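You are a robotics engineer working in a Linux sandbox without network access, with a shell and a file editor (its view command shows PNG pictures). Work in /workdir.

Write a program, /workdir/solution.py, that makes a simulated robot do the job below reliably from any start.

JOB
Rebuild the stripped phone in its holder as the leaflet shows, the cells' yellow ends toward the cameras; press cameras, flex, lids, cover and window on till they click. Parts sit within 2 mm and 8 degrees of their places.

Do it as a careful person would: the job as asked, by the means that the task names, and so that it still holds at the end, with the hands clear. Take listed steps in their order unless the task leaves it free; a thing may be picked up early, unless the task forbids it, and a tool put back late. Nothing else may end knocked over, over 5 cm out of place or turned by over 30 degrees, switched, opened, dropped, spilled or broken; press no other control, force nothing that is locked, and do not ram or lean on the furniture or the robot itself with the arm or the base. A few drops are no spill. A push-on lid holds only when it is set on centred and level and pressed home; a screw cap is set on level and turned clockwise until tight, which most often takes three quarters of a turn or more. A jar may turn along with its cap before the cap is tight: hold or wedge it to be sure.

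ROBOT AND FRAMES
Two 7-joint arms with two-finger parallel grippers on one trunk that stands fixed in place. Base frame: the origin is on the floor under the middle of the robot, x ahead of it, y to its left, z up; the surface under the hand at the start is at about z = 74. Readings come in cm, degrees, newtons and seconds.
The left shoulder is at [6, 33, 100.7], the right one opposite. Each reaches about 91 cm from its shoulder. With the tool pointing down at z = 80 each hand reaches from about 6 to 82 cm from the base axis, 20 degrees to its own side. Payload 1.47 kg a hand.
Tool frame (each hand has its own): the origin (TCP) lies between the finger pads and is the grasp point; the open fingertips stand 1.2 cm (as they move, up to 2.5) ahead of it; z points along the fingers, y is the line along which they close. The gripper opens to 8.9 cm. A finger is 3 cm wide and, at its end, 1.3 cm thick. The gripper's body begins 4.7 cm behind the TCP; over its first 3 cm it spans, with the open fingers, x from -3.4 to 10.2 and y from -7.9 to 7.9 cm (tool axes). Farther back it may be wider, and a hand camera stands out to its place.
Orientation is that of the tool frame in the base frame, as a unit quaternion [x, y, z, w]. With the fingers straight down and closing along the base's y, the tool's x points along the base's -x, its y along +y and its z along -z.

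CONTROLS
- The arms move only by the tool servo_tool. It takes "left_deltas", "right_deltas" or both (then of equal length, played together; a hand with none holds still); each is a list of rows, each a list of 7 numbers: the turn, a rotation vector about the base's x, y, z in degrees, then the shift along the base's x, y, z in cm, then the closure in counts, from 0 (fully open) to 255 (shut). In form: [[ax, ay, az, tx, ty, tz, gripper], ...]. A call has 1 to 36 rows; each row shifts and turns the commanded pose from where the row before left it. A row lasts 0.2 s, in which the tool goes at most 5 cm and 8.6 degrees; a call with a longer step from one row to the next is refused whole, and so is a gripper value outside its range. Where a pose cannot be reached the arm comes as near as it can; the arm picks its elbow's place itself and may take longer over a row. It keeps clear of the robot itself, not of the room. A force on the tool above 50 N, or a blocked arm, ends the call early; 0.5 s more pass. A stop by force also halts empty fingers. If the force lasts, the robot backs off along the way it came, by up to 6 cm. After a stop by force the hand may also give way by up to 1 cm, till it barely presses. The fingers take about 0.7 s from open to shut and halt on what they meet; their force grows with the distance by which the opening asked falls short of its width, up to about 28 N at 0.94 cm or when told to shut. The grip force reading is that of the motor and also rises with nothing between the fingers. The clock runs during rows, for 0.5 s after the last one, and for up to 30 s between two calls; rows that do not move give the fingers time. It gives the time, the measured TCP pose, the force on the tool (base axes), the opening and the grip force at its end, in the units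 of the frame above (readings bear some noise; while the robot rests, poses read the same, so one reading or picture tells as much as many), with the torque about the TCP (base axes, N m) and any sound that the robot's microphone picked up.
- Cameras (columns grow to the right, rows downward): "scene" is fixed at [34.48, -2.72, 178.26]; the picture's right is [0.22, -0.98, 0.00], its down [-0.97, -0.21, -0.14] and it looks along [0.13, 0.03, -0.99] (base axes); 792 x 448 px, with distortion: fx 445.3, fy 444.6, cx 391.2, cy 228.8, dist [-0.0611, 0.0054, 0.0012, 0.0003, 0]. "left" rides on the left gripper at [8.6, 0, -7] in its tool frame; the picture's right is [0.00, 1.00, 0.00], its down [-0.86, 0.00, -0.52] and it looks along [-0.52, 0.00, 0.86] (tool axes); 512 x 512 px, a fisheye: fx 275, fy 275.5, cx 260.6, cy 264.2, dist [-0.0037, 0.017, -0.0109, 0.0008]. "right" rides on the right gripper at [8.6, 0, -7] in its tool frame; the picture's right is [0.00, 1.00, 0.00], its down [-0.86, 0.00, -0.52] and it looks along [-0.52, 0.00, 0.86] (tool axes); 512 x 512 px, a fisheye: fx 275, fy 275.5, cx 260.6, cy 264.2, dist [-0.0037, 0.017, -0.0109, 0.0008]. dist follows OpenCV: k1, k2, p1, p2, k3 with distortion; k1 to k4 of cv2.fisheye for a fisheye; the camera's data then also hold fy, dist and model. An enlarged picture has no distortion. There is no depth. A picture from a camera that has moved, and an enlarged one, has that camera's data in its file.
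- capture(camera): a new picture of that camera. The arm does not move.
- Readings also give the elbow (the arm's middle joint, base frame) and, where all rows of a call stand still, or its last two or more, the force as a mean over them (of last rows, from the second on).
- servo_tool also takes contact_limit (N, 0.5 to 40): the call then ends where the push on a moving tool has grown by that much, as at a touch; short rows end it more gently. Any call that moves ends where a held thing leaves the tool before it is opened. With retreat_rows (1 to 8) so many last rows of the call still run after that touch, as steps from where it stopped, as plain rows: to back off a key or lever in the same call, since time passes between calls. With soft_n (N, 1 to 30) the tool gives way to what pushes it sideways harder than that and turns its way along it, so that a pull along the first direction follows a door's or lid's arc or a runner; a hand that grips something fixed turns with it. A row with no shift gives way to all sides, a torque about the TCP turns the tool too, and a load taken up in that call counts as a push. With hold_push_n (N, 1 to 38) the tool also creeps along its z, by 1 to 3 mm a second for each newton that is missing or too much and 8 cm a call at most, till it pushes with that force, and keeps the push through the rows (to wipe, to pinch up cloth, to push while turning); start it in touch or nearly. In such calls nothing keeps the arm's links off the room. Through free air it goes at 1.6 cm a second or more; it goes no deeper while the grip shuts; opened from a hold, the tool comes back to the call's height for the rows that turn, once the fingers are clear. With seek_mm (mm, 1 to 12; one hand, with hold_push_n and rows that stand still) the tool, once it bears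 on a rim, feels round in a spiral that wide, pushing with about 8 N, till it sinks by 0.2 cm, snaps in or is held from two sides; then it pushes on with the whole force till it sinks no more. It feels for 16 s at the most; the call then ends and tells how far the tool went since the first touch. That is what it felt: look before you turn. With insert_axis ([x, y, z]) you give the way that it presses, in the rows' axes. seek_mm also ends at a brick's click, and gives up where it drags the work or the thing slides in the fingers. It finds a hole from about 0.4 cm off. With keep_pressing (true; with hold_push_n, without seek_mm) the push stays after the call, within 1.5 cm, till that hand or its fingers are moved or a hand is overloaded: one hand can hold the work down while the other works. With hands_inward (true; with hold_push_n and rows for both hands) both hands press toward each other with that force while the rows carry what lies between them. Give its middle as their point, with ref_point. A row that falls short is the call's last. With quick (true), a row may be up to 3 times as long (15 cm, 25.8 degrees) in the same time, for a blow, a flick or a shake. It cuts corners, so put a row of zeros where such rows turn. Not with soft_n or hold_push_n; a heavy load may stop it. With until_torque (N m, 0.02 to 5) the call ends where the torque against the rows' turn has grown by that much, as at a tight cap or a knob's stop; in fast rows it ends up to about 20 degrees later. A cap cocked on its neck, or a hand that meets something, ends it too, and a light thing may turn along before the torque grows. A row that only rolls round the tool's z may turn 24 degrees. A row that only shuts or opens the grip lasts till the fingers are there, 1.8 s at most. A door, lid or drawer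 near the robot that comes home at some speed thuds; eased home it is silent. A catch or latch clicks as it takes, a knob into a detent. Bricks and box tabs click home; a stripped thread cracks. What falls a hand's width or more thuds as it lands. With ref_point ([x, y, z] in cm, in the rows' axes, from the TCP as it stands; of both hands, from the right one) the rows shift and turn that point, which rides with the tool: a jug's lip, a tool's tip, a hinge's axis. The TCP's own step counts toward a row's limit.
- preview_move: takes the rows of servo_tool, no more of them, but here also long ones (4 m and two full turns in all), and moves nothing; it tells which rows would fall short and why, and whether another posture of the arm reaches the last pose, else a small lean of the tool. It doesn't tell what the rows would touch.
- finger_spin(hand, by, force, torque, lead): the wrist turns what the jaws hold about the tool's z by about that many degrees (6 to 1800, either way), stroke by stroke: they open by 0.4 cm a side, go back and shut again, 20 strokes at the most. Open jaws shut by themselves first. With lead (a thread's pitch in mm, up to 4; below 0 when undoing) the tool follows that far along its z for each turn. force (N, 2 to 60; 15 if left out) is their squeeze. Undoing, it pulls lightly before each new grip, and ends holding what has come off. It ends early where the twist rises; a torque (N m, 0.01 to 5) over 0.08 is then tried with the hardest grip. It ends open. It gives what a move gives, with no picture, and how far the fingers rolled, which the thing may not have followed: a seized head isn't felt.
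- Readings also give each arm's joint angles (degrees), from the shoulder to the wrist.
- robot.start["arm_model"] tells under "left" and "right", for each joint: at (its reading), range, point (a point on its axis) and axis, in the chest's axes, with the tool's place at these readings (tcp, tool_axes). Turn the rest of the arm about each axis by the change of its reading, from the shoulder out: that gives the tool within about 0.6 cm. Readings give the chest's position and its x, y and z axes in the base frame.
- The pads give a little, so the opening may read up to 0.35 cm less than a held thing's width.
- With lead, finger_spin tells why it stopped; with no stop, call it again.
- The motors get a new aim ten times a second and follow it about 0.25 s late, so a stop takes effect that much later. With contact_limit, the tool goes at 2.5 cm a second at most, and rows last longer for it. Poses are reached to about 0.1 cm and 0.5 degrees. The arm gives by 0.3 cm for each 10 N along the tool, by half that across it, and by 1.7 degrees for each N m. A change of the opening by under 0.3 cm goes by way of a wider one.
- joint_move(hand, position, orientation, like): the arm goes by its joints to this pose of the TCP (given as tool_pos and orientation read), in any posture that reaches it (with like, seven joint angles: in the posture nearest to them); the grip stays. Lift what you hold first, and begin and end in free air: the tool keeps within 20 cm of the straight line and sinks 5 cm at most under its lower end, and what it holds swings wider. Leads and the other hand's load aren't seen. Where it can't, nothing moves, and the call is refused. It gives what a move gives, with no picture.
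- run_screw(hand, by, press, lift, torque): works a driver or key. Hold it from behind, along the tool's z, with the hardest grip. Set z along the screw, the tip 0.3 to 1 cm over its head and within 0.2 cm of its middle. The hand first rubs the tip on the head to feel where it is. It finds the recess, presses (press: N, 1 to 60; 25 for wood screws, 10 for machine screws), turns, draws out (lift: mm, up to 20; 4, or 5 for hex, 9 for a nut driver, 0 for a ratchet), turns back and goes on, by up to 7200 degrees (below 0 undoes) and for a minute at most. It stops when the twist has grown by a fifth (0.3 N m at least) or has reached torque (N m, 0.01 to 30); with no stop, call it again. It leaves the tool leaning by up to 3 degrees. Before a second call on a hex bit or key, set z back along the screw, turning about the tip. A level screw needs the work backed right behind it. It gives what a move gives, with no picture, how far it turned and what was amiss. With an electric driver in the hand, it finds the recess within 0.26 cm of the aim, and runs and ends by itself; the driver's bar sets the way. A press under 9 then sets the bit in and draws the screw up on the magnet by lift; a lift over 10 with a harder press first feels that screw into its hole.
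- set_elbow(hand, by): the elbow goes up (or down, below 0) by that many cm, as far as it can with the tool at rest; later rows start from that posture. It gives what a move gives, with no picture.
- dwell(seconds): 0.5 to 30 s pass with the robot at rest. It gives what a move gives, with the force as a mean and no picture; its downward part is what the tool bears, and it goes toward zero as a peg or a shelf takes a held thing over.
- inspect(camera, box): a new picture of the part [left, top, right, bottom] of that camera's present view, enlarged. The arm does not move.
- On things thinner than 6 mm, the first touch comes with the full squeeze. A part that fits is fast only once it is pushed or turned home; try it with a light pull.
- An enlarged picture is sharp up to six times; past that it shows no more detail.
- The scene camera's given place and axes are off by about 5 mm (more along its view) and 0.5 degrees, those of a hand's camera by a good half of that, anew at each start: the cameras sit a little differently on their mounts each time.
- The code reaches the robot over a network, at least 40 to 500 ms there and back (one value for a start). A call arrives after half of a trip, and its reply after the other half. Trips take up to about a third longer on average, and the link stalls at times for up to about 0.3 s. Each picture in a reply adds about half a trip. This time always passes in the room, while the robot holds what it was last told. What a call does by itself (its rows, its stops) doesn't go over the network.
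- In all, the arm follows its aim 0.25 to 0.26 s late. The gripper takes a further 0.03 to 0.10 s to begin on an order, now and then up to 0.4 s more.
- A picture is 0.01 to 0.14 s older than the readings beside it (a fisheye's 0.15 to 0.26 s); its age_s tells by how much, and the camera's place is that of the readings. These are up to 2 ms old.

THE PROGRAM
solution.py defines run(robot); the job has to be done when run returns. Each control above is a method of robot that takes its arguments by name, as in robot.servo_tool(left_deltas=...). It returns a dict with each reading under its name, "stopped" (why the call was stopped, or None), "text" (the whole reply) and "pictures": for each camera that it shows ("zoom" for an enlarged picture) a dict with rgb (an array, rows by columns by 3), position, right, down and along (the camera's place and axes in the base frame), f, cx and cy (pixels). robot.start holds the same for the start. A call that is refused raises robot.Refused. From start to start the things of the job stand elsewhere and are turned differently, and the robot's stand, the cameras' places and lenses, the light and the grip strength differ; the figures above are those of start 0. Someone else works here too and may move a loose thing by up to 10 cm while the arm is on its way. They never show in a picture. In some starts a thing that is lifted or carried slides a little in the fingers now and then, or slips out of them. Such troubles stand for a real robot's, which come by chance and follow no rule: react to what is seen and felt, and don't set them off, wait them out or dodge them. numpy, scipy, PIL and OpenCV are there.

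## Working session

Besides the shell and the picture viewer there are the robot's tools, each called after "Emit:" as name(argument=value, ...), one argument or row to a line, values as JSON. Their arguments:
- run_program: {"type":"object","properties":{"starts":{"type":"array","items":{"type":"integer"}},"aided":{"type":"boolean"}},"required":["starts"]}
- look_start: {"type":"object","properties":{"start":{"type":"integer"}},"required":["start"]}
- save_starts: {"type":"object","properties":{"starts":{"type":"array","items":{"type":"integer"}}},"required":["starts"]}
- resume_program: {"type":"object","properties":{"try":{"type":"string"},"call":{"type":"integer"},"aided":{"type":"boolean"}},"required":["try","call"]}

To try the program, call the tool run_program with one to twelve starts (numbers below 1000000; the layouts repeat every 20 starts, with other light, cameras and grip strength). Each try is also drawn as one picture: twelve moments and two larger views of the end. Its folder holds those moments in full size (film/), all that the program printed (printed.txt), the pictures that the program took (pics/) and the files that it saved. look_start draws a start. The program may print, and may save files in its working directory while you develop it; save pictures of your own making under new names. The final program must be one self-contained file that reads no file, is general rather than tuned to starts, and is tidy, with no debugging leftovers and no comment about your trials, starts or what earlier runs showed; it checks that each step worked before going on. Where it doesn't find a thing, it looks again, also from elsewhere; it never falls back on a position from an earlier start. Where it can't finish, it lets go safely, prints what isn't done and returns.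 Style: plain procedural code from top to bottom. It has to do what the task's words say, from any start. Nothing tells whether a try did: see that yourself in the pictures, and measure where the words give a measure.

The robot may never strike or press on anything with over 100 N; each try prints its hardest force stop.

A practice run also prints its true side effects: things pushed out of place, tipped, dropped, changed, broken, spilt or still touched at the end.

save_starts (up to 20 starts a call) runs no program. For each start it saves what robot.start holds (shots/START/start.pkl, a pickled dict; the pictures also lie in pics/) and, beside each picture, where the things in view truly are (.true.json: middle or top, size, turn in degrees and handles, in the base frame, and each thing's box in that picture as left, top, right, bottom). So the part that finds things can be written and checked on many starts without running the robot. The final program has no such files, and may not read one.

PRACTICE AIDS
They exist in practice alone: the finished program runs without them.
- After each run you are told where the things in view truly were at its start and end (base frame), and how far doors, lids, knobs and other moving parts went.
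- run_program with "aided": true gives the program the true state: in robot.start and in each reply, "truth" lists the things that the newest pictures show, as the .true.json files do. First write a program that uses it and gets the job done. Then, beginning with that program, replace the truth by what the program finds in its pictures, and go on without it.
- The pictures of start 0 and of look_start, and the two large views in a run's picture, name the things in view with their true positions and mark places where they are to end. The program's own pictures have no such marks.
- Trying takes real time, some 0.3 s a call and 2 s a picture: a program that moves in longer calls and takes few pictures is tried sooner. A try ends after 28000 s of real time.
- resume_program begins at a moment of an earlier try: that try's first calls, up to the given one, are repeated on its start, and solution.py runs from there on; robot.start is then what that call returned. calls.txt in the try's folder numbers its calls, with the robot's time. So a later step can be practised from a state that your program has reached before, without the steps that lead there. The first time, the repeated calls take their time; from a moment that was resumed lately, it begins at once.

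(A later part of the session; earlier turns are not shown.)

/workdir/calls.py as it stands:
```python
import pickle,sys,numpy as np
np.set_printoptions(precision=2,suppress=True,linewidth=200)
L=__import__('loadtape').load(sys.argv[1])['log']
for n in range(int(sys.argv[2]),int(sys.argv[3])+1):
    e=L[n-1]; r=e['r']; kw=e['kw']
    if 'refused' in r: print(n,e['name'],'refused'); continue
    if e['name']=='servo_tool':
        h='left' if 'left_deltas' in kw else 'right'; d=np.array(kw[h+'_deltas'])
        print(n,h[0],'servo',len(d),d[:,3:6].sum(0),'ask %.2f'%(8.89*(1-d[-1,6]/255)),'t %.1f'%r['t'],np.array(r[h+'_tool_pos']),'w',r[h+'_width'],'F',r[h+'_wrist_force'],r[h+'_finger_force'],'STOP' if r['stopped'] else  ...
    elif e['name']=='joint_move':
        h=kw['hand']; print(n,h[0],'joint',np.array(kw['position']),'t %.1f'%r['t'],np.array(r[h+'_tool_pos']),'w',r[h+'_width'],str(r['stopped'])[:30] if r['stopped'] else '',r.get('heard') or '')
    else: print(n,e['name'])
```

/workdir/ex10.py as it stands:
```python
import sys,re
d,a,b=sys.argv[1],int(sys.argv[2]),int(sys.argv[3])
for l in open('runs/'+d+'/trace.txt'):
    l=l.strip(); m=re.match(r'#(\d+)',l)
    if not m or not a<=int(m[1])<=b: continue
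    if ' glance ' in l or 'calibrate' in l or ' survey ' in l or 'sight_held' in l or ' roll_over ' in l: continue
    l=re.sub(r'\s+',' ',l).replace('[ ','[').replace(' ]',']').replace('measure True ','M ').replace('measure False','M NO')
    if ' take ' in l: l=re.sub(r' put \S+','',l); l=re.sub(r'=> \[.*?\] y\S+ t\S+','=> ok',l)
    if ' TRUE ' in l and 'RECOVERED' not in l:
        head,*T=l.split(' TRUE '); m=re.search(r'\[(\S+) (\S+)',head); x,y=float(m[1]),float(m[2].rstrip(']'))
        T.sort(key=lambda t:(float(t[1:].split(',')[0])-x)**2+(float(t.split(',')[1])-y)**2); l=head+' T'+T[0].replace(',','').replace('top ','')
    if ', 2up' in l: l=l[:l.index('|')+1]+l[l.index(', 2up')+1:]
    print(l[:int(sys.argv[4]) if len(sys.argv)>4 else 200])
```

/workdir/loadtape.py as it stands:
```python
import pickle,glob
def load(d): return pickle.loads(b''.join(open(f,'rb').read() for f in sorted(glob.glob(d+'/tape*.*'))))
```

Emit:
run_program(
  starts=[210,211,212,213,214,215,216,217,218,219,220,221],
)

```text
start 210: the program ran to its end; ended at 1141 s after 721 calls; force stops 0; side effects: none; picture: runs/036_start210/film.png
truly, at the start (base frame, cm): battery cell middle [35.1, -21.8, 74.3], turned -180.0 degrees; battery cell middle [37.7, 11.1, 74.3], turned 112.0 degrees; earpiece middle [37.4, 20.8, 74.3], turned 18.0 degrees; main board middle [55.4, 19.5, 74.3], turned -39.0 degrees; usb board middle [32.4, -15.3, 74.3], turned 135.0 degrees; loudspeaker middle [31.4, 3.7, 74.3], turned -88.0 degrees; vibration motor middle [46.5, 17.4, 74.3], turned -50.0 degrees; front camera middle [32.5, -5.1, 74.3], turned 46.0 degrees; wide camera middle [42.0, 1.6, 74.4], turned -99.0 degrees; zoom camera middle [43.1, 7.3, 74.4], turned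 -9.0 degrees; flex bridge middle [49.9, -17.0, 74.9], turned -174.0 degrees; copper shield lid middle [29.8, -20.3, 74.2], turned -106.0 degrees; speaker lid middle [50.1, -18.6, 74.2], turned -12.0 degrees; teal back cover middle [47.8, -30.0, 74.5], turned -132.0 degrees; camera window middle [57.9, -37.4, 74.2], turned 164.0 degrees; end guide middle [44.2, 32.5, 75.1], turned -88.0 degrees
truly, at the end (base frame, cm): battery cell middle [42.6, -11.4, 76.9], turned -90.0 degrees; battery cell middle [42.6, -8.6, 76.9], turned -90.0 degrees; earpiece middle [49.1, -10.2, 76.9], turned 90.0 degrees; main board middle [47.0, -10.9, 76.9], turned -90.0 degrees; usb board middle [38.5, -9.8, 76.9], turned -90.0 degrees; loudspeaker middle [38.5, -11.9, 76.9], turned -90.0 degrees; vibration motor middle [38.3, -8.0, 76.9], turned -36.0 degrees; front camera middle [49.1, -12.0, 76.9], turned 90.0 degrees; wide camera middle [48.8, -8.2, 77.0], turned 91.0 degrees; zoom camera middle [47.1, -8.2, 77.0], turned -180.0 degrees; flex bridge middle [42.5, -10.0, 77.1], turned 90.0 degrees; copper shield lid middle [47.2, -11.2, 77.1], turned -90.0 degrees; speaker lid middle [38.5, -11.9, 77.1], turned 89.0 degrees; teal back cover middle [43.5, -10.0, 77.1], turned -90.0 degrees; camera window middle [48.0, -8.2, 77.6], turned 90.0 degrees; laminating mould middle [38.0, 52.5, 76.6], turned -90.0 degrees
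cpu 163 calls 721 t 1141

start 211: the program ran to its end; ended at 1048 s after 600 calls; force stops 0; side effects: none; picture: runs/036_start211/film.png
truly, at the start (base frame, cm): battery cell middle [24.1, -11.7, 74.3], turned 170.0 degrees; battery cell middle [48.4, 6.6, 74.3], turned 92.0 degrees; earpiece middle [62.2, -1.6, 74.3], turned 135.0 degrees; main board middle [33.8, 4.1, 74.3], turned -10.0 degrees; usb board middle [40.7, 7.6, 74.3], turned -102.0 degrees; loudspeaker middle [45.1, -17.7, 74.3], turned -37.0 degrees; vibration motor middle [60.2, 5.1, 74.3], turned -116.0 degrees; front camera middle [49.5, 20.7, 74.3], turned 158.0 degrees; wide camera middle [26.0, -3.3, 74.4], turned -79.0 degrees; zoom camera middle [36.5, 16.3, 74.4], turned -98.0 degrees; flex bridge middle [33.5, -19.2, 74.3], turned -173.0 degrees; copper shield lid middle [45.2, -10.6, 74.9], turned -83.0 degrees; speaker lid middle [50.5, -19.3, 74.2], turned 158.0 degrees; teal back cover middle [32.2, -32.3, 74.5], turned -17.0 degrees; camera window middle [41.3, 21.8, 74.2], turned -137.0 degrees; parts rest middle [53.5, -5.0, 74.5], turned -90.0 degrees
truly, at the end (base frame, cm): battery cell middle [37.5, -6.4, 76.9], turned -90.0 degrees; battery cell middle [37.6, -3.6, 76.9], turned -90.0 degrees; earpiece middle [44.1, -5.2, 76.9], turned 90.0 degrees; main board middle [42.0, -5.9, 76.9], turned -90.0 degrees; usb board middle [33.5, -4.8, 76.9], turned -90.0 degrees; loudspeaker middle [33.5, -6.8, 76.9], turned -90.0 degrees; wide camera middle [43.8, -3.2, 77.0], turned 90.0 degrees; zoom camera middle [42.1, -3.2, 77.0], turned 180.0 degrees; flex bridge middle [37.5, -5.0, 77.1], turned 90.0 degrees; copper shield lid middle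 [42.2, -6.2, 77.1], turned 91.0 degrees; speaker lid middle [33.5, -6.8, 77.1], turned -90.0 degrees; teal back cover middle [38.5, -5.0, 77.1], turned -90.0 degrees; camera window middle [43.0, -3.2, 77.6], turned -90.0 degrees; laminating mould middle [33.0, 57.5, 76.6], turned -90.0 degrees; cover glass middle [51.3, 56.5, 75.2], turned -92.0 degrees; bare display middle [51.3, 65.5, 75.2], turned -88.0 degrees
cpu 104 calls 600 t 1048

start 212: the program ran to its end; ended at 1085 s after 624 calls; force stops 0; side effects: none; picture: runs/036_start212/film.png
truly, at the start (base frame, cm): battery cell middle [36.0, 26.7, 74.3], turned -107.0 degrees; battery cell middle [34.4, 6.3, 74.3], turned -145.0 degrees; earpiece middle [40.4, 18.1, 74.3], turned -77.0 degrees; main board middle [35.4, -13.9, 74.3], turned 116.0 degrees; usb board middle [51.7, -18.5, 74.3], turned 32.0 degrees; loudspeaker middle [58.4, -16.1, 74.3], turned -101.0 degrees; vibration motor middle [43.6, -16.4, 74.3], turned -95.0 degrees; front camera middle [51.1, 21.4, 74.3], turned 35.0 degrees; wide camera middle [49.5, 7.5, 74.4], turned -27.0 degrees; zoom camera middle [50.2, 12.4, 74.4], turned 103.0 degrees; flex bridge middle [50.0, -24.9, 74.3], turned -135.0 degrees; copper shield lid middle [36.8, 24.4, 74.6], turned 90.0 degrees; speaker lid middle [44.4, -17.8, 74.5], turned 8.0 degrees; teal back cover middle [51.4, -35.0, 74.5], turned 73.0 degrees; camera window middle [35.8, -27.7, 74.2], turned 82.0 degrees; parts rest middle [58.5, -5.0, 74.5], turned -90.0 degrees
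truly, at the end (base frame, cm): battery cell middle [42.5, -3.6, 76.9], turned -90.0 degrees; battery cell middle [42.6, -6.4, 76.9], turned -90.0 degrees; earpiece middle [49.1, -5.2, 76.9], turned -90.0 degrees; main board middle [46.9, -5.9, 76.9], turned -90.0 degrees; usb board middle [38.4, -4.8, 76.9], turned -90.0 degrees; loudspeaker middle [38.5, -6.8, 76.9], turned 90.0 degrees; vibration motor middle [38.3, -3.0, 76.9], turned -124.0 degrees; wide camera middle [48.7, -3.2, 77.0], turned 90.0 degrees; zoom camera middle [47.0, -3.2, 77.0], turned 91.0 degrees; flex bridge middle [42.5, -5.0, 77.1], turned -90.0 degrees; copper shield lid middle [47.1, -6.2, 77.1], turned 90.0 degrees; speaker lid middle [38.5, -6.8, 77.1], turned 90.0 degrees; teal back cover middle [43.5, -5.0, 77.1], turned -90.0 degrees; camera window middle [48.0, -3.2, 77.6], turned -90.0 degrees; laminating mould middle [38.0, 57.5, 76.6], turned -90.0 degrees; end guide middle [31.8, 37.5, 75.1], turned -87.0 degrees
cpu 123 calls 624 t 1085

start 213: the program ran to its end; ended at 1159 s after 620 calls; force stops 0; side effects: none; picture: runs/036_start213/film.png
truly, at the start (base frame, cm): battery cell middle [26.7, 25.4, 74.3], turned -85.0 degrees; battery cell middle [24.5, 2.1, 74.3], turned 52.0 degrees; earpiece middle [51.7, 5.4, 74.3], turned 105.0 degrees; main board middle [35.6, -18.4, 74.3], turned 22.0 degrees; usb board middle [34.9, 13.3, 74.6], turned -9.0 degrees; loudspeaker middle [39.1, 7.3, 74.3], turned 134.0 degrees; vibration motor middle [47.9, 4.7, 74.3], turned -117.0 degrees; front camera middle [44.0, 21.9, 74.3], turned 97.0 degrees; wide camera middle [39.4, 25.6, 74.4], turned -135.0 degrees; zoom camera middle [43.4, 3.3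, 74.4], turned -31.0 degrees; flex bridge middle [50.4, 11.8, 74.3], turned -25.0 degrees; copper shield lid middle [60.2, 2.2, 74.2], turned -159.0 degrees; speaker lid middle [33.2, 12.8, 74.2], turned 81.0 degrees; teal back cover middle [49.8, -28.7, 74.5], turned 15.0 degrees; camera window middle [45.1, 17.2, 74.2], turned -160.0 degrees; parts rest middle [53.5, -5.0, 74.5], turned -90.0 degrees
truly, at the end (base frame, cm): battery cell middle [37.6, -3.7, 76.9], turned -90.0 degrees; battery cell middle [37.5, -6.4, 76.9], turned -90.0 degrees; earpiece middle [44.1, -5.2, 76.9], turned 90.0 degrees; main board middle [42.0, -6.0, 76.9], turned -90.0 degrees; usb board middle [33.4, -4.9, 76.9], turned -90.0 degrees; loudspeaker middle [33.4, -6.9, 76.9], turned 90.0 degrees; vibration motor middle [33.3, -3.0, 76.9], turned -97.0 degrees; front camera middle [44.0, -7.1, 76.9], turned -90.0 degrees; wide camera middle [43.7, -3.2, 77.0], turned 90.0 degrees; zoom camera middle [42.0, -3.2, 77.0], turned 179.0 degrees; flex bridge middle [37.5, -5.0, 77.1], turned -92.0 degrees; copper shield lid middle [42.2, -6.3, 77.1], turned -90.0 degrees; speaker lid middle [33.4, -6.9, 77.1], turned 90.0 degrees; teal back cover middle [38.5, -5.0, 77.1], turned -90.0 degrees; camera window middle [42.9, -3.2, 77.6], turned -90.0 degrees; laminating mould middle [33.0, 57.5, 76.6], turned -90.0 degrees
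cpu 116 calls 620 t 1159

start 214: the program ran to its end; ended at 912 s after 619 calls; force stops 0; side effects: none; picture: runs/036_start214/film.png
truly, at the start (base frame, cm): battery cell middle [43.7, 17.9, 74.3], turned 40.0 degrees; battery cell middle [33.2, 29.0, 74.3], turned 145.0 degrees; earpiece middle [59.1, -7.9, 74.3], turned -142.0 degrees; main board middle [27.2, 11.3, 74.3], turned 70.0 degrees; usb board middle [55.7, -18.2, 74.3], turned 171.0 degrees; loudspeaker middle [25.5, -10.8, 74.3], turned -149.0 degrees; vibration motor middle [53.3, 11.8, 74.3], turned 3.0 degrees; front camera middle [50.6, 18.7, 74.3], turned 17.0 degrees; wide camera middle [41.6, -15.5, 74.4], turned -69.0 degrees; zoom camera middle [43.1, 31.2, 74.4], turned 7.0 degrees; flex bridge middle [25.7, -3.6, 74.3], turned 160.0 degrees; copper shield lid middle [49.8, -14.2, 74.2], turned 94.0 degrees; speaker lid middle [34.7, 12.9, 74.2], turned -115.0 degrees; teal back cover middle [32.8, -23.1, 74.5], turned 108.0 degrees; camera window middle [44.6, -28.0, 74.2], turned -26.0 degrees; end guide middle [39.2, 42.5, 75.1], turned -88.0 degrees
truly, at the end (base frame, cm): battery cell middle [37.6, -1.4, 76.9], turned -90.0 degrees; battery cell middle [37.5, 1.4, 76.9], turned -90.0 degrees; earpiece middle [44.1, -0.2, 76.9], turned -90.0 degrees; main board middle [42.0, -1.0, 76.9], turned -90.0 degrees; usb board middle [33.4, 0.2, 76.9], turned -90.0 degrees; loudspeaker middle [33.5, -1.8, 76.9], turned -90.0 degrees; wide camera middle [43.7, 1.8, 77.0], turned -179.0 degrees; zoom camera middle [42.0, 1.8, 77.0], turned 2.0 degrees; flex bridge middle [37.5, 0.0, 77.1], turned -90.0 degrees; copper shield lid middle [42.2, -1.3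, 77.1], turned 90.0 degrees; speaker lid middle [33.5, -1.8, 77.1], turned -90.0 degrees; teal back cover middle [38.5, 0.0, 77.1], turned -90.0 degrees; camera window middle [43.0, 1.8, 77.6], turned 90.0 degrees; laminating mould middle [33.0, 62.5, 76.6], turned -90.0 degrees; end guide middle [33.0, 42.6, 75.1], turned -94.0 degrees; end guide middle [26.8, 42.5, 75.1], turned -87.0 degrees
cpu 105 calls 619 t 912

start 215: the program ran to its end; ended at 1007 s after 609 calls; force stops 0; side effects: none; picture: runs/036_start215/film.png
truly, at the start (base frame, cm): battery cell middle [34.3, 6.5, 74.3], turned 131.0 degrees; battery cell middle [44.1, -1.9, 74.3], turned 63.0 degrees; earpiece middle [35.2, 13.8, 74.3], turned 112.0 degrees; main board middle [29.4, -14.5, 74.3], turned -138.0 degrees; usb board middle [50.8, -27.5, 74.3], turned 114.0 degrees; loudspeaker middle [36.4, -6.5, 74.3], turned 35.0 degrees; vibration motor middle [35.6, -22.5, 74.3], turned 163.0 degrees; front camera middle [49.0, 3.2, 74.3], turned 125.0 degrees; wide camera middle [31.9, 0.0, 74.4], turned 98.0 degrees; zoom camera middle [53.6, -4.9, 74.4], turned -41.0 degrees; flex bridge middle [32.8, -43.5, 74.3], turned -16.0 degrees; copper shield lid middle [41.1, 4.8, 74.2], turned 53.0 degrees; speaker lid middle [40.9, 13.2, 74.2], turned 80.0 degrees; teal back cover middle [45.9, -41.7, 74.5], turned 133.0 degrees; camera window middle [34.3, 5.6, 74.8], turned -1.0 degrees; thumb nut middle [58.0, 22.7, 74.8], turned 90.0 degrees
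truly, at the end (base frame, cm): battery cell middle [42.6, -16.4, 76.9], turned -90.0 degrees; battery cell middle [42.6, -13.6, 76.9], turned -90.0 degrees; earpiece middle [49.1, -15.2, 76.9], turned 90.0 degrees; main board middle [47.0, -15.9, 76.9], turned -90.0 degrees; usb board middle [38.5, -14.8, 76.9], turned -90.0 degrees; loudspeaker middle [38.5, -16.8, 76.9], turned -90.0 degrees; vibration motor middle [38.3, -13.0, 76.9], turned 148.0 degrees; front camera middle [49.1, -17.0, 76.9], turned 179.0 degrees; wide camera middle [48.8, -13.2, 77.0], turned -90.0 degrees; zoom camera middle [47.1, -13.2, 77.0], turned -90.0 degrees; flex bridge middle [42.5, -15.0, 77.1], turned 90.0 degrees; copper shield lid middle [47.2, -16.2, 77.1], turned 90.0 degrees; speaker lid middle [38.5, -16.8, 77.1], turned 90.0 degrees; teal back cover middle [43.5, -15.0, 77.1], turned -90.0 degrees; camera window middle [48.0, -13.2, 77.6], turned -90.0 degrees; laminating mould middle [38.0, 47.5, 76.6], turned -90.0 degrees
cpu 114 calls 609 t 1006

start 216: the program ran to its end; ended at 1794 s after 851 calls; force stops 0; side effects: none; picture: runs/036_start216/film.png
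truly, at the start (base frame, cm): battery cell middle [35.8, -14.4, 74.3], turned -95.0 degrees; battery cell middle [25.3, 9.9, 74.3], turned -10.0 degrees; earpiece middle [22.8, 4.5, 74.3], turned 143.0 degrees; main board middle [39.9, 15.8, 74.3], turned -114.0 degrees; usb board middle [41.1, 10.4, 74.3], turned 34.0 degrees; loudspeaker middle [50.7, -15.4, 74.3], turned -88.0 degrees; vibration motor middle [59.3, 11.1, 74.3], turned -116.0 degrees; front camera middle [31.4, 20.0, 74.3], turned 20.0 degrees; wide camera middle [39.7, 26.3, 74.4], turned 23.0 degrees; zoom camera middle [46.0, 22.2, 74.4], turned -141.0 degrees; flex bridge middle [43.7, -19.7, 74.3], turned 175.0 degrees; copper shield lid middle [26.6, 4.0, 74.2], turned -177.0 degrees; speaker lid middle [31.7, 4.2, 75.4], turned 35.0 degrees; teal back cover middle [34.3, -24.0, 74.5], turned 50.0 degrees; camera window middle [49.9, 15.6, 74.2], turned -127.0 degrees; parts rest middle [53.5, 0.0, 74.5], turned -90.0 degrees
truly, at the end (base frame, cm): battery cell middle [37.6, -1.4, 76.9], turned -90.0 degrees; battery cell middle [37.5, 1.4, 76.9], turned -90.0 degrees; earpiece middle [44.1, -0.2, 76.9], turned 90.0 degrees; main board middle [42.0, -0.9, 76.9], turned -90.0 degrees; usb board middle [33.5, 0.2, 76.9], turned -90.0 degrees; loudspeaker middle [33.4, -1.8, 76.9], turned -90.0 degrees; front camera middle [44.0, -2.1, 76.9], turned 89.0 degrees; wide camera middle [43.7, 1.8, 77.0], turned -180.0 degrees; zoom camera middle [42.0, 1.8, 77.0], turned -2.0 degrees; flex bridge middle [37.5, 0.0, 77.1], turned 90.0 degrees; copper shield lid middle [42.2, -1.2, 77.1], turned -90.0 degrees; speaker lid middle [33.4, -1.8, 77.1], turned 90.0 degrees; teal back cover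 middle [38.5, 0.0, 77.1], turned -90.0 degrees; camera window middle [43.0, 1.8, 77.6], turned -90.0 degrees; laminating mould middle [33.0, 62.5, 76.6], turned -90.0 degrees; end guide middle [33.0, 42.5, 75.1], turned -94.0 degrees
cpu 203 calls 851 t 1794

start 217: the program ran to its end; ended at 1248 s after 681 calls; force stops 0; side effects: none; picture: runs/036_start217/film.png
truly, at the start (base frame, cm): battery cell middle [61.7, 8.3, 74.3], turned -142.0 degrees; battery cell middle [59.4, 25.0, 74.3], turned 43.0 degrees; earpiece middle [35.9, 7.1, 74.5], turned -68.0 degrees; main board middle [39.3, 22.1, 74.3], turned -117.0 degrees; usb board middle [55.1, -16.9, 74.3], turned -53.0 degrees; loudspeaker middle [73.5, -3.4, 74.3], turned -92.0 degrees; vibration motor middle [41.6, -18.1, 74.3], turned 97.0 degrees; front camera middle [35.5, 1.4, 74.3], turned -32.0 degrees; wide camera middle [45.2, 10.5, 74.4], turned -169.0 degrees; zoom camera middle [46.8, -17.1, 74.4], turned 124.0 degrees; flex bridge middle [57.9, -29.4, 74.3], turned 172.0 degrees; copper shield lid middle [44.5, 4.9, 74.2], turned 126.0 degrees; speaker lid middle [41.1, -13.4, 74.2], turned 161.0 degrees; teal back cover middle [44.7, -31.1, 74.5], turned 34.0 degrees; camera window middle [34.1, 7.2, 74.2], turned 158.0 degrees; parts rest middle [63.5, -5.0, 74.5], turned -90.0 degrees
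truly, at the end (base frame, cm): battery cell middle [47.6, -6.3, 76.9], turned -90.0 degrees; battery cell middle [47.5, -3.6, 76.9], turned -90.0 degrees; earpiece middle [54.1, -5.2, 76.9], turned 90.0 degrees; main board middle [52.0, -5.9, 76.9], turned -90.0 degrees; usb board middle [43.5, -4.8, 76.9], turned -90.0 degrees; loudspeaker middle [43.4, -6.8, 76.9], turned -90.0 degrees; vibration motor middle [43.3, -3.0, 76.9], turned 74.0 degrees; front camera middle [54.1, -7.0, 76.9], turned -179.0 degrees; wide camera middle [53.8, -3.2, 77.0], turned 0.0 degrees; zoom camera middle [52.1, -3.2, 77.0], turned 91.0 degrees; flex bridge middle [47.5, -5.0, 77.1], turned 90.0 degrees; copper shield lid middle [52.2, -6.2, 77.1], turned 90.0 degrees; speaker lid middle [43.4, -6.8, 77.1], turned -90.0 degrees; teal back cover middle [48.5, -5.0, 77.1], turned -90.0 degrees; camera window middle [53.0, -3.2, 77.6], turned 90.0 degrees; laminating mould middle [43.0, 57.5, 76.6], turned -90.0 degrees
cpu 122 calls 681 t 1248

start 218: the program ran to its end; ended at 1285 s after 855 calls; force stops 0; side effects: none; picture: runs/036_start218/film.png
truly, at the start (base frame, cm): battery cell middle [61.4, 4.7, 74.3], turned 36.0 degrees; battery cell middle [24.0, -7.0, 74.3], turned 167.0 degrees; earpiece middle [28.2, 7.9, 74.3], turned -8.0 degrees; main board middle [54.0, 12.7, 74.3], turned -97.0 degrees; usb board middle [43.9, -15.7, 74.3], turned -18.0 degrees; loudspeaker middle [44.2, -28.4, 74.3], turned 81.0 degrees; vibration motor middle [25.7, -14.6, 74.3], turned -165.0 degrees; front camera middle [40.1, 20.4, 74.3], turned -127.0 degrees; wide camera middle [50.9, -18.0, 74.4], turned -167.0 degrees; zoom camera middle [32.4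, 2.9, 74.4], turned 28.0 degrees; flex bridge middle [61.1, -17.7, 74.3], turned 55.0 degrees; copper shield lid middle [40.0, 6.2, 74.2], turned -15.0 degrees; speaker lid middle [30.7, -13.2, 74.2], turned -141.0 degrees; teal back cover middle [29.7, -26.0, 74.5], turned 62.0 degrees; camera window middle [47.6, -9.2, 74.9], turned -118.0 degrees; thumb nut middle [53.0, 32.7, 74.8], turned 90.0 degrees
truly, at the end (base frame, cm): battery cell middle [37.6, -3.6, 76.9], turned -90.0 degrees; battery cell middle [37.5, -6.4, 76.9], turned -90.0 degrees; earpiece middle [44.1, -5.2, 76.9], turned -90.0 degrees; main board middle [42.0, -5.9, 76.9], turned -90.0 degrees; usb board middle [33.5, -4.8, 76.9], turned -90.0 degrees; loudspeaker middle [33.5, -6.8, 76.9], turned 90.0 degrees; vibration motor middle [33.3, -3.0, 76.9], turned 150.0 degrees; front camera middle [44.1, -7.0, 76.9], turned 92.0 degrees; wide camera middle [43.8, -3.2, 77.0], turned 0.0 degrees; zoom camera middle [42.1, -3.2, 77.0], turned -1.0 degrees; flex bridge middle [37.5, -5.0, 77.1], turned -90.0 degrees; copper shield lid middle [42.2, -6.2, 77.1], turned 91.0 degrees; speaker lid middle [33.5, -6.8, 77.1], turned -90.0 degrees; teal back cover middle [38.5, -5.0, 77.1], turned -90.0 degrees; camera window middle [43.0, -3.2, 77.6], turned 90.0 degrees; laminating mould middle [33.0, 57.5, 76.6], turned -90.0 degrees
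cpu 191 calls 855 t 1285

start 219: the program ran to its end; ended at 2080 s after 1055 calls; force stops 0; side effects: none; picture: runs/036_start219/film.png
truly, at the start (base frame, cm): battery cell middle [24.2, 0.8, 74.3], turned -164.0 degrees; battery cell middle [37.8, 10.4, 74.3], turned -74.0 degrees; earpiece middle [45.8, 16.6, 74.3], turned 43.0 degrees; main board middle [28.8, 16.2, 74.3], turned 164.0 degrees; usb board middle [41.0, -17.1, 74.3], turned -108.0 degrees; loudspeaker middle [48.1, 7.2, 74.3], turned 22.0 degrees; vibration motor middle [47.4, -11.6, 74.3], turned 62.0 degrees; front camera middle [28.2, 8.8, 74.3], turned -159.0 degrees; wide camera middle [29.8, -16.7, 74.4], turned -103.0 degrees; zoom camera middle [62.5, -2.8, 74.4], turned 134.0 degrees; flex bridge middle [43.3, -24.0, 74.3], turned -30.0 degrees; copper shield lid middle [38.6, -9.5, 75.4], turned 159.0 degrees; speaker lid middle [24.4, 4.5, 74.5], turned -110.0 degrees; teal back cover middle [40.5, -37.8, 74.5], turned 80.0 degrees; camera window middle [36.1, 1.2, 74.9], turned -46.0 degrees; parts rest middle [53.5, -5.0, 74.5], turned -90.0 degrees
truly, at the end (base frame, cm): battery cell middle [37.5, -6.4, 76.9], turned -90.0 degrees; battery cell middle [37.5, -3.6, 76.9], turned -90.0 degrees; earpiece middle [44.1, -5.2, 76.9], turned -90.0 degrees; main board middle [42.0, -6.0, 76.9], turned -90.0 degrees; usb board middle [33.4, -4.8, 76.9], turned -90.0 degrees; loudspeaker middle [33.4, -6.9, 76.9], turned 90.0 degrees; vibration motor middle [33.3, -3.0, 76.9], turned 85.0 degrees; front camera middle [44.1, -7.0, 76.9], turned 91.0 degrees; wide camera middle [43.8, -3.2, 77.0], turned 180.0 degrees; zoom camera middle [42.1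, -3.2, 77.0], turned 89.0 degrees; flex bridge middle [37.5, -5.0, 77.1], turned -90.0 degrees; copper shield lid middle [42.2, -6.3, 77.1], turned 90.0 degrees; speaker lid middle [33.4, -6.9, 77.1], turned -90.0 degrees; teal back cover middle [38.5, -5.0, 77.1], turned -90.0 degrees; camera window middle [43.0, -3.2, 77.6], turned 91.0 degrees; laminating mould middle [33.0, 57.5, 76.6], turned -90.0 degrees
cpu 440 calls 1055 t 2080

start 220: the program ran to its end; ended at 948 s after 609 calls; force stops 0; side effects: none; picture: runs/036_start220/film.png
truly, at the start (base frame, cm): battery cell middle [50.4, -20.3, 74.3], turned 76.0 degrees; battery cell middle [48.6, 17.2, 74.3], turned -134.0 degrees; earpiece middle [73.3, -13.8, 74.3], turned -9.0 degrees; main board middle [66.1, 20.4, 74.3], turned 138.0 degrees; usb board middle [54.8, 19.4, 74.3], turned 140.0 degrees; loudspeaker middle [40.8, 0.5, 74.3], turned 135.0 degrees; vibration motor middle [43.1, -14.0, 74.3], turned 133.0 degrees; front camera middle [65.0, -20.2, 74.3], turned 32.0 degrees; wide camera middle [57.1, -13.8, 74.4], turned -172.0 degrees; zoom camera middle [43.9, 24.8, 74.4], turned 138.0 degrees; flex bridge middle [63.3, -12.5, 74.3], turned 46.0 degrees; copper shield lid middle [41.0, 1.7, 74.6], turned -139.0 degrees; speaker lid middle [49.4, 9.0, 74.2], turned 138.0 degrees; teal back cover middle [64.4, -28.9, 74.5], turned 87.0 degrees; camera window middle [72.6, -19.9, 74.2], turned 155.0 degrees; end guide middle [48.0, 42.5, 75.1], turned -94.0 degrees
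truly, at the end (base frame, cm): battery cell middle [52.5, 1.4, 76.9], turned -90.0 degrees; battery cell middle [52.6, -1.4, 76.9], turned -90.0 degrees; earpiece middle [59.1, -0.2, 76.9], turned -89.0 degrees; main board middle [57.0, -0.9, 76.9], turned -90.0 degrees; usb board middle [48.4, 0.1, 76.9], turned -90.0 degrees; loudspeaker middle [48.5, -1.8, 76.9], turned 90.0 degrees; vibration motor middle [48.3, 2.0, 76.9], turned 177.0 degrees; front camera middle [59.1, -2.1, 76.9], turned 91.0 degrees; wide camera middle [58.7, 1.8, 77.0], turned 90.0 degrees; zoom camera middle [57.1, 1.8, 77.0], turned -179.0 degrees; flex bridge middle [52.5, 0.0, 77.1], turned 90.0 degrees; copper shield lid middle [57.2, -1.2, 77.1], turned -90.0 degrees; speaker lid middle [48.5, -1.8, 77.1], turned -90.0 degrees; teal back cover middle [53.5, 0.0, 77.1], turned -90.0 degrees; camera window middle [58.0, 1.8, 77.6], turned 90.0 degrees; laminating mould middle [48.0, 62.5, 76.6], turned -90.0 degrees
cpu 117 calls 609 t 948

start 221: the program ran to its end; ended at 1573 s after 947 calls; force stops 0; side effects: none; picture: runs/036_start221/film.png
truly, at the start (base frame, cm): battery cell middle [45.7, 0.6, 74.3], turned -35.0 degrees; battery cell middle [49.7, 8.9, 74.3], turned -89.0 degrees; earpiece middle [38.4, 15.0, 74.3], turned 98.0 degrees; main board middle [61.0, -7.9, 74.3], turned -18.0 degrees; usb board middle [35.9, -34.4, 74.3], turned -162.0 degrees; loudspeaker middle [53.3, -29.3, 74.3], turned -102.0 degrees; vibration motor middle [43.8, 12.9, 74.3], turned 42.0 degrees; front camera middle [24.4, -14.3, 74.3], turned 79.0 degrees; wide camera middle [22.6, 4.8, 74.4], turned -138.0 degrees; zoom camera middle [56.5, 0.5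, 74.4], turned 8.0 degrees; flex bridge middle [30.3, -0.5, 74.3], turned -64.0 degrees; copper shield lid middle [45.9, -18.3, 74.2], turned -41.0 degrees; speaker lid middle [41.9, -22.8, 74.2], turned 89.0 degrees; teal back cover middle [41.7, -43.7, 74.5], turned -108.0 degrees; camera window middle [49.6, -42.5, 74.8], turned -50.0 degrees; thumb nut middle [53.0, 27.7, 74.8], turned 90.0 degrees
truly, at the end (base frame, cm): battery cell middle [37.5, -8.6, 76.9], turned -90.0 degrees; battery cell middle [37.6, -11.3, 76.9], turned -90.0 degrees; earpiece middle [44.1, -10.2, 76.9], turned 89.0 degrees; main board middle [41.9, -10.9, 76.9], turned -90.0 degrees; usb board middle [33.4, -9.8, 76.9], turned -90.0 degrees; loudspeaker middle [33.4, -11.8, 76.9], turned -90.0 degrees; vibration motor middle [33.3, -8.0, 76.9], turned -11.0 degrees; front camera middle [44.1, -12.0, 76.9], turned 91.0 degrees; wide camera middle [43.8, -8.2, 77.0], turned -1.0 degrees; zoom camera middle [42.1, -8.2, 77.0], turned -89.0 degrees; flex bridge middle [37.5, -10.0, 77.1], turned -90.0 degrees; copper shield lid middle [42.1, -11.2, 77.1], turned 90.0 degrees; speaker lid middle [33.4, -11.8, 77.1], turned 90.0 degrees; teal back cover middle [38.5, -10.0, 77.1], turned -90.0 degrees; camera window middle [43.0, -8.2, 77.6], turned 90.0 degrees; laminating mould middle [33.0, 52.5, 76.6], turned -90.0 degrees
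cpu 276 calls 947 t 1573
```

```bash
cd /workdir && python3 summ.py 036; cat summ.py
```

```text
036_start210 ok 15 cpu 163 calls 721 t 1141 |  #95 aside flex; #135 takefail cell; #270 slip; #273 search usb; #298 aside usb; #639 slip; #641 search cover
036_start211 ok 15 cpu 104 calls 600 t 1048 |  #92 aside copper
036_start212 ok 15 cpu 123 calls 624 t 1085 |  #105 aside speaker; #112 takefail copper
036_start213 ok 15 cpu 116 calls 620 t 1159 |  #93 aside usb; #449 drag [-1.19
036_start214 ok 15 cpu 105 calls 619 t 912 |  
036_start215 ok 15 cpu 114 calls 609 t 1006 |  #90 aside window
036_start216 ok 15 cpu 203 calls 851 t 1794 |  #70 takefail speaker; #95 aside speaker; #140 slip; #142 search cell; #164 aside cell; #206 takefail front; #237 slip; #239 search front; #265 aside front; #265 roll front camera on its side; #300 search front; #300 roll front camera on its side; #339 search front; #339 roll front camera upside down; #376 search front; #376 roll front camera on its side; #762 slip; #764 search cover
036_start217 ok 15 cpu 122 calls 681 t 1248 |  #91 aside earpiece; #419 drag [-5.48; #444 aside loudspeaker
036_start218 ok 15 cpu 191 calls 855 t 1285 |  #82 takefail window; #185 slip; #187 search front; #492 slip; #495 search loudspeaker; #534 drag [-4.8; #547 drag [-4.8; #695 slip; #697 search cover; #769 drag [10.41; #784 takefail window; #810 aside window
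036_start219 ok 15 cpu 440 calls 1055 t 2080 |  #101 aside copper; #112 drag [-2.38; #135 aside speaker; #158 aside window; #177 slip; #183 search cell; #217 aside cell; #217 roll cell upside down; #284 aside cell; #368 slip; #373 search earpiece; #771 slip; #774 search cover; #788 drag [; #843 drag [; #871 drag [-1.28; #899 drag [-1.29; #937 aside cover; #962 slip; #966 search cover
036_start220 ok 15 cpu 117 calls 609 t 948 |  #89 aside copper
036_start221 ok 15 cpu 276 calls 947 t 1573 |  #96 aside window; #237 slip; #240 search usb; #261 slip; #266 search usb; #266 aside usb; #295 aside usb; #295 roll usb board upside down; #332 search usb; #332 roll usb board upside down; #374 search usb; #374 roll usb board on its end; #432 slip; #434 search main; #448 drag [10.14; #474 aside main; #620 slip; #623 search loudspeaker; #639 drag [; #742 slip; #745 search speaker; #777 aside speaker
import sys,glob,re
for d in sorted(glob.glob('runs/%s_start*'%sys.argv[1]),key=lambda d:int(d.split('start')[1])):
    try: T=open(d+'/trace.txt').read().split('\n')
    except Exception: print(d,'no trace'); continue
    ok=sum('SETTLED' in l and 'True' in l for l in T)
    ev=[]
    for l in T:
        n=l.split()[0] if l.strip() else ''
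        if 'SETTLED' in l and 'False' in l: ev.append(n+' UNSETTLED '+' '.join(l.split()[3:-1]))
        elif 'left the tool' in l: ev.append(n+' slip')
        elif ' take ' in l and '=> None' in l: ev.append(n+' takefail '+l.split()[2])
        elif 'lay_down' in l: ev.append(n+' aside '+l.split()[2])
        elif re.search(r'drag \[',l): ev.append(n+' drag '+l.split()[2])
        elif 'REFUSED' in l: ev.append('refused')
        elif 'leant' in l or 'hardest' in l or 'above' in l or 'blocked' in l: ev.append(l.strip()[:110])
        elif 'Traceback' in l: ev.append('TRACEBACK')
        elif ' look_for ' in l: ev.append(n+' search '+l.split()[2])
        elif 'roll_over' in l or 'shove' in l: ev.append(n+' roll '+' '.join(re.match(r'\S+ \S+ ([a-z ]+)',l)[1].split()))
    print(d[5:],'ok',ok,T[-2],'|',open(d+'/printed.txt').read()[:90].replace('\n',' ') if ok<15 else '','; '.join(ev)[:700])
```

```bash
cd /workdir && python3 ex10.py 036_start219 755 1000 210; echo; python3 ex10.py 036_start218 685 815 200
```

```text
#759 M cover [40.69 -37.73 74.] y170.1 t0.0 flat | up 0.89 z0.1 t0
#768 take cover right take 0 off 0.00 w 5.9 room 0.95/2.50 depth 0.60 gap 0.00 lean 0 slant 0 => ok w 5.91 depth 0.67
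#771 joint_move stopped: the held thing left the tool; the commanded pose is now the measured one
#774 look_for cover [38.89 -5.47 81.56]: cover 0.26 [40. -10.2] z-0.1
#776 changed_patches [(12096, [1.4, -3.7], [13.3, 3.1])]
#781 M cover [39.64 -9.84 75.74] y6.4 t34.3 raised | 2up 0.79 z1.7 t34, 2down 0.54 z1.8 t35
#788 press [1.14 -5.37] 3 drag [0.47 -2.46 0.] clicks 0
#788 slide_clear cover 0.49 [39.9 -11.3]
#790 changed_patches [(12169, [1.6, -3.7], [13.2, 3.0])]
#795 M cover [39.69 -9.76 75.73] y6.3 t34.4 raised | 2up 0.62 z1.7 t34, 2down 0.47 z1.8 t33
#801 push cover 1.62 [39.7 -10.] [0.2 -0.98 0.] [39.37, -8.96, 81.71]
#801 slide_clear cover 0.49 [40. -11.2]
#803 changed_patches [(10138, [1.5, -3.9], [13.1, 2.4])]
#808 M cover [39.71 -10.6 75.36] y3.7 t25.5 raised | 2up 0.77 z1.4 t26, 2down 0.50 z1.6 t27
#814 push cover 1.77 [39.7 -10.8] [0.16 -0.99 0.] [46.0, -8.92, 81.59]
#814 slide_clear cover 0.49 [39.9 -12.]
#817 changed_patches [(10116, [1.1, -3.9], [13.0, 2.2])]
#822 M cover [39.51 -10.93 74.9] y0.1 t16.6 raised | 2up 0.66 z0.9 t17, 2down 0.47 z1.1 t17
#828 push cover 1.66 [39.5 -11.1] [0.15 -0.99 0.] [45.82, -12.06, 81.61]
#828 slide_clear cover 0.49 [39.7 -12.3]
#831 changed_patches [(9713, [0.0, -3.9], [13.1, 2.0])]
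#836 M cover [38.68 -11.18 74.82] y0.1 t15.4 raised | 2up 0.77 z0.8 t15, 2down 0.51 z0.9 t15
#843 press [0.13 -6.43] 3 drag [0.11 -2.5 0.] clicks 0
#843 slide_clear cover 0.49 [38.7 -12.5]
#845 changed_patches [(9131, [-0.1, -4.0], [13.0, 1.9])]
#850 M cover [38.68 -11.31 74.8] y0.1 t14.9 raised | 2up 0.80 z0.8 t15, 2down 0.43 z0.3 t5
#856 push cover 1.80 [38.7 -11.4] [0.05 -1. 0.] [44.95, -12.72, 81.59]
#856 slide_clear cover 0.49 [38.7 -12.6]
#859 changed_patches [(8055, [-1.5, -4.1], [12.8, 1.9])]
#864 M cover [37.26 -11.54 74.73] y-0.0 t13.5 raised | 2up 0.76 z0.7 t14, 2down 0.53 z1.0 t12
#871 press [-1.28 -6.76] 3 drag [-0.42 -2.46 0.] clicks 0
#871 slide_clear cover 0.49 [37.1 -12.8]
#873 changed_patches [(7762, [-1.4, -4.1], [12.9, 1.9])]
#878 M cover [37.3 -11.63 74.84] y0.3 t13.5 raised | 2up 0.61 z0.8 t14, 2down 0.47 z1.0 t13
#884 push cover 1.61 [37.3 -11.7] [-0.16 -0.99 0.] [44.1, -11.91, 81.79]
#884 slide_clear cover 0.49 [37.1 -12.9]
#887 changed_patches [(7395, [-1.5, -4.1], [12.8, 1.9])]
#892 M cover [37.26 -11.74 74.73] y-0.1 t13.4 raised | 2up 0.82 z0.7 t13, 2down 0.53 z1.1 t13
#899 press [-1.29 -6.95] 3 drag [-0.35 -2.48 0.] clicks 0
#899 slide_clear cover 0.49 [37.1 -13.]
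#901 changed_patches [(7571, [-1.5, -4.1], [12.8, 1.9])]
#906 M cover [37.17 -11.75 74.71] y0.0 t13.6 raised | 2up 0.78 z0.7 t14, 2down 0.51 z0.8 t12
#912 push cover 1.78 [37.2 -11.9] [-0.15 -0.99 0.] [43.94, -11.9, 81.6]
#912 slide_clear cover 0.49 [37. -13.]
#915 changed_patches [(6787, [-2.2, -4.2], [12.1, 1.7])]
#920 M cover [36.12 -11.99 74.67] y-1.5 t11.5 raised | 2up 0.72 z0.7 t12, 2down 0.48 z0.9 t11
#928 take cover right take 180 off 7.30 w 5.9 room 1.60/0.00 depth 1.21 gap 0.00 lean 0 slant 12 => ok w 6.02 depth 1.21
#937 lay_down cover [29.55 -17. 81.6] y80.0 t0.0
#941 changed_patches []
#949 M cover [28.4 -24.23 74.] y-98.8 t0.0 flat | 2up 0.73 z-0.1 t0, 2down 0.44 z0.0 t2
#960 take cover right take 180 off 0.00 w 5.9 room 0.95/2.50 depth 0.60 gap 0.00 lean 0 slant 0 => ok w 5.94 depth 0.68
#962 joint_move stopped: the held thing left the tool; the commanded pose is now the measured one
#966 look_for cover [28.11 -24.57 81.57]: cover 0.83 [28.1 -24.2] z0.1
#970 changed_patches []
#978 M cover [28.04 -24.14 74.] y-104.8 t0.0 flat | 2up 0.81 z-0.0 t0, 2down 0.45 z0.1 t2
#989 take cover right take 180 off 0.00 w 5.9 room 0.95/2.50 depth 0.60 gap 0.00 lean 0 slant 0 => ok w 5.98 depth 0.66
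#999 servo_tool heard: snap | stopped in row 13: TOUCH

#693 take cover right take 180 off 0.00 w 5.9 room 0.95/2.50 depth 0.60 gap 0.00 lean 0 slant 0 => ok w 5.94 depth 0.72
#695 joint_move stopped: the held thing left the tool; the commanded pose is now the measured one
#697 look_for cover [44.43 -21.58 81.7]: cover 0.64 [44.9 -21.4] z0.1
#700 changed_patches []
#706 M cover [44.77 -21.45 74.01] y151.6 t0.0 flat | 2up 0.78 z0.0 t0, 2down 0.45 z0.1 t0
#716 take cover right take 180 off 0.00 w 5.9 room 0.95/2.50 depth 0.60 gap 0.00 lean 0 slant 0 => ok w 5.96 depth 0.71
#739 sight_seated cover [-0.01 -0.01 0.1] y-0.1 t0.7 0.72
#743 servo_tool heard: snap | stopped in row 19: TOUCH
#744 press [0. 0.] 12 drag None clicks 1
#749 press [5.12 0.] 12 drag None clicks 1
#754 press [-5.12 -0.] 12 drag None clicks 1
#754 settle SETTLED cover True
#762 M window [48.95 -9.38 74.01] y153.4 t6.5 raised | 2up 0.64 z0.0 t7
#769 press [10.41 -4.31] 3 drag [2.3 -0.99 0.] clicks 0
#769 slide_clear window 0.49 [50.1 -9.8]
#776 M window [50.84 -10.12 74.01] y153.2 t0.0 flat | 2up 0.88 z0.1 t1
#784 take window right take 0 off 0.35 w 2.1 room 0.27/0.00 depth 0.33 gap 0.00 lean 0 slant 0 => None w 1.60
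#793 M window [49.69 -9.45 74.01] y153.2 t0.0 flat | 2up 0.84 z0.0 t2
#803 take window right take 0 off 0.35 w 2.1 room 0.27/0.00 depth 0.33 gap 0.00 lean 0 slant 0 => ok w 2.08 depth 0.26
#810 lay_down window [45.56 -15.03 81.61] y180.0 t0.0
#813 M window [46.05 -14.96 74.01] y-0.1 t0.0 flat | up 0.91 z0.1 t0
```

```bash
cd /workdir && for r in "796 801" "809 814" "823 828" "851 856" "879 884" "907 912"; do python3 calls.py runs/036_start219 $r | grep servo | sed -n '2,3p'; echo; done; python3 - <<'E'
import loadtape,numpy as np
from scipy.spatial.transform import Rotation as R
L=loadtape.load('runs/036_start219')['log']
for n in (799,812,826,854,882,910):
    r=L[n-1]['r']; print(n, R.from_quat(r['right_orientation']).as_matrix()[:2,1].round(2), r['text'].split('\n')[0][:150])
print([ (i+1) for i,e in enumerate(L) if e['name']=='inspect' and 770<i<930])
E
cat pics.py
```

```text
798 r servo 6 [ 0.    0.   -1.36] ask 0.00 t 1441.6 [38.99 -5.64 80.23] w 0.03 F [0.1, -0.4, -0.6] 23.0  
799 r servo 36 [ 0.7  -3.43  0.  ] ask 0.00 t 1449.6 [39.6  -9.32 80.24] w 0.03 F [-0.8, -0.2, 0.1] 23.1  

811 r servo 8 [ 0.    0.   -2.04] ask 0.00 t 1482.1 [47.01 -6.42 79.44] w 0.01 F [0.2, 0.1, 0.0] 22.9  
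812 r servo 36 [-1.24 -3.27  0.  ] ask 0.00 t 1490.0 [45.76 -9.6  79.55] w 0.01 F [0.8, -0.5, -0.3] 22.7  

825 r servo 13 [ 0.    0.   -3.57] ask 0.00 t 1526.0 [ 48.13 -10.31  78.12] w 0.01 F [-0.2, 0.6, -0.6] 23.0  
826 r servo 36 [-2.73 -2.19  0.  ] ask 0.00 t 1533.9 [ 45.22 -12.48  78.05] w 0.01 F [-0.2, 0.3, 0.4] 22.8  

853 r servo 14 [ 0.    0.   -3.77] ask 0.00 t 1622.4 [ 47.41 -11.28  77.76] w 0.0 F [0.5, 0.2, -0.2] 23.0  
854 r servo 36 [-2.95 -1.89  0.  ] ask 0.00 t 1630.3 [ 44.69 -13.14  77.95] w 0.0 F [-0.2, -0.2, 0.0] 22.5  

881 r servo 12 [ 0.    0.   -3.29] ask 0.00 t 1708.4 [46.02 -9.48 78.29] w 0.02 F [-0.5, -0.1, -0.3] 22.3  
882 r servo 36 [-2.2  -2.72  0.  ] ask 0.00 t 1716.4 [ 43.81 -12.31  78.31] w 0.02 F [0.4, -0.5, 0.2] 22.9  

909 r servo 13 [ 0.    0.   -3.55] ask 0.00 t 1798.2 [45.65 -9.63 78.02] w 0.03 F [0.0, -0.2, 0.4] 22.7  
910 r servo 36 [-2.19 -2.73  0.  ] ask 0.00 t 1806.2 [ 43.73 -12.37  77.93] w 0.03 F [0.4, 0.0, 0.0] 23.1  

799 [ 0.2  -0.98] t: 1449.6
812 [ 0.93 -0.35] t: 1490.0
826 [ 0.63 -0.78] t: 1533.9
854 [ 0.54 -0.84] t: 1630.3
882 [ 0.78 -0.63] t: 1716.4
910 [ 0.78 -0.62] t: 1806.2
[774, 776, 779, 781, 790, 793, 795, 803, 806, 808, 817, 820, 822, 831, 834, 836, 845, 848, 850, 859, 862, 864, 873, 876, 878, 887, 890, 892, 901, 904, 906, 915, 918, 920, 924]
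# pics.py run size n1 n2 ... : the taped pictures of those calls (turned so that the fingers are on top)
import pickle,sys,cv2,numpy as np
ims=[];size=int(sys.argv[1])
for a in sys.argv[2:]:
    if a.startswith('0'): L=__import__('loadtape').load('runs/'+a)['log']; nm=a[9:]; continue
    n=int(a)
    while L[n-1]['name']!='inspect': n-=1
    im=cv2.imdecode(L[n-1]['r']['pictures']['zoom']['rgb'],1)[::-1,::-1,::-1]
    im=cv2.resize(im,(size,size),interpolation=cv2.INTER_AREA); cv2.putText(im,'%s #%d'%(nm,n),(3,14),0,.5,(0,255,255),1); ims.append(im)
k=min(len(ims),1700//size)
while len(ims)%k: ims.append(ims[0]*0)
cv2.imwrite('tmp/m.png',np.vstack([np.hstack(ims[i:i+k]) for i in range(0,len(ims),k)]))
```

```bash
cd /workdir && python3 pics.py 400 036_start219 779 781 820 822 876 878 918 920
```

```text
(no output)
```

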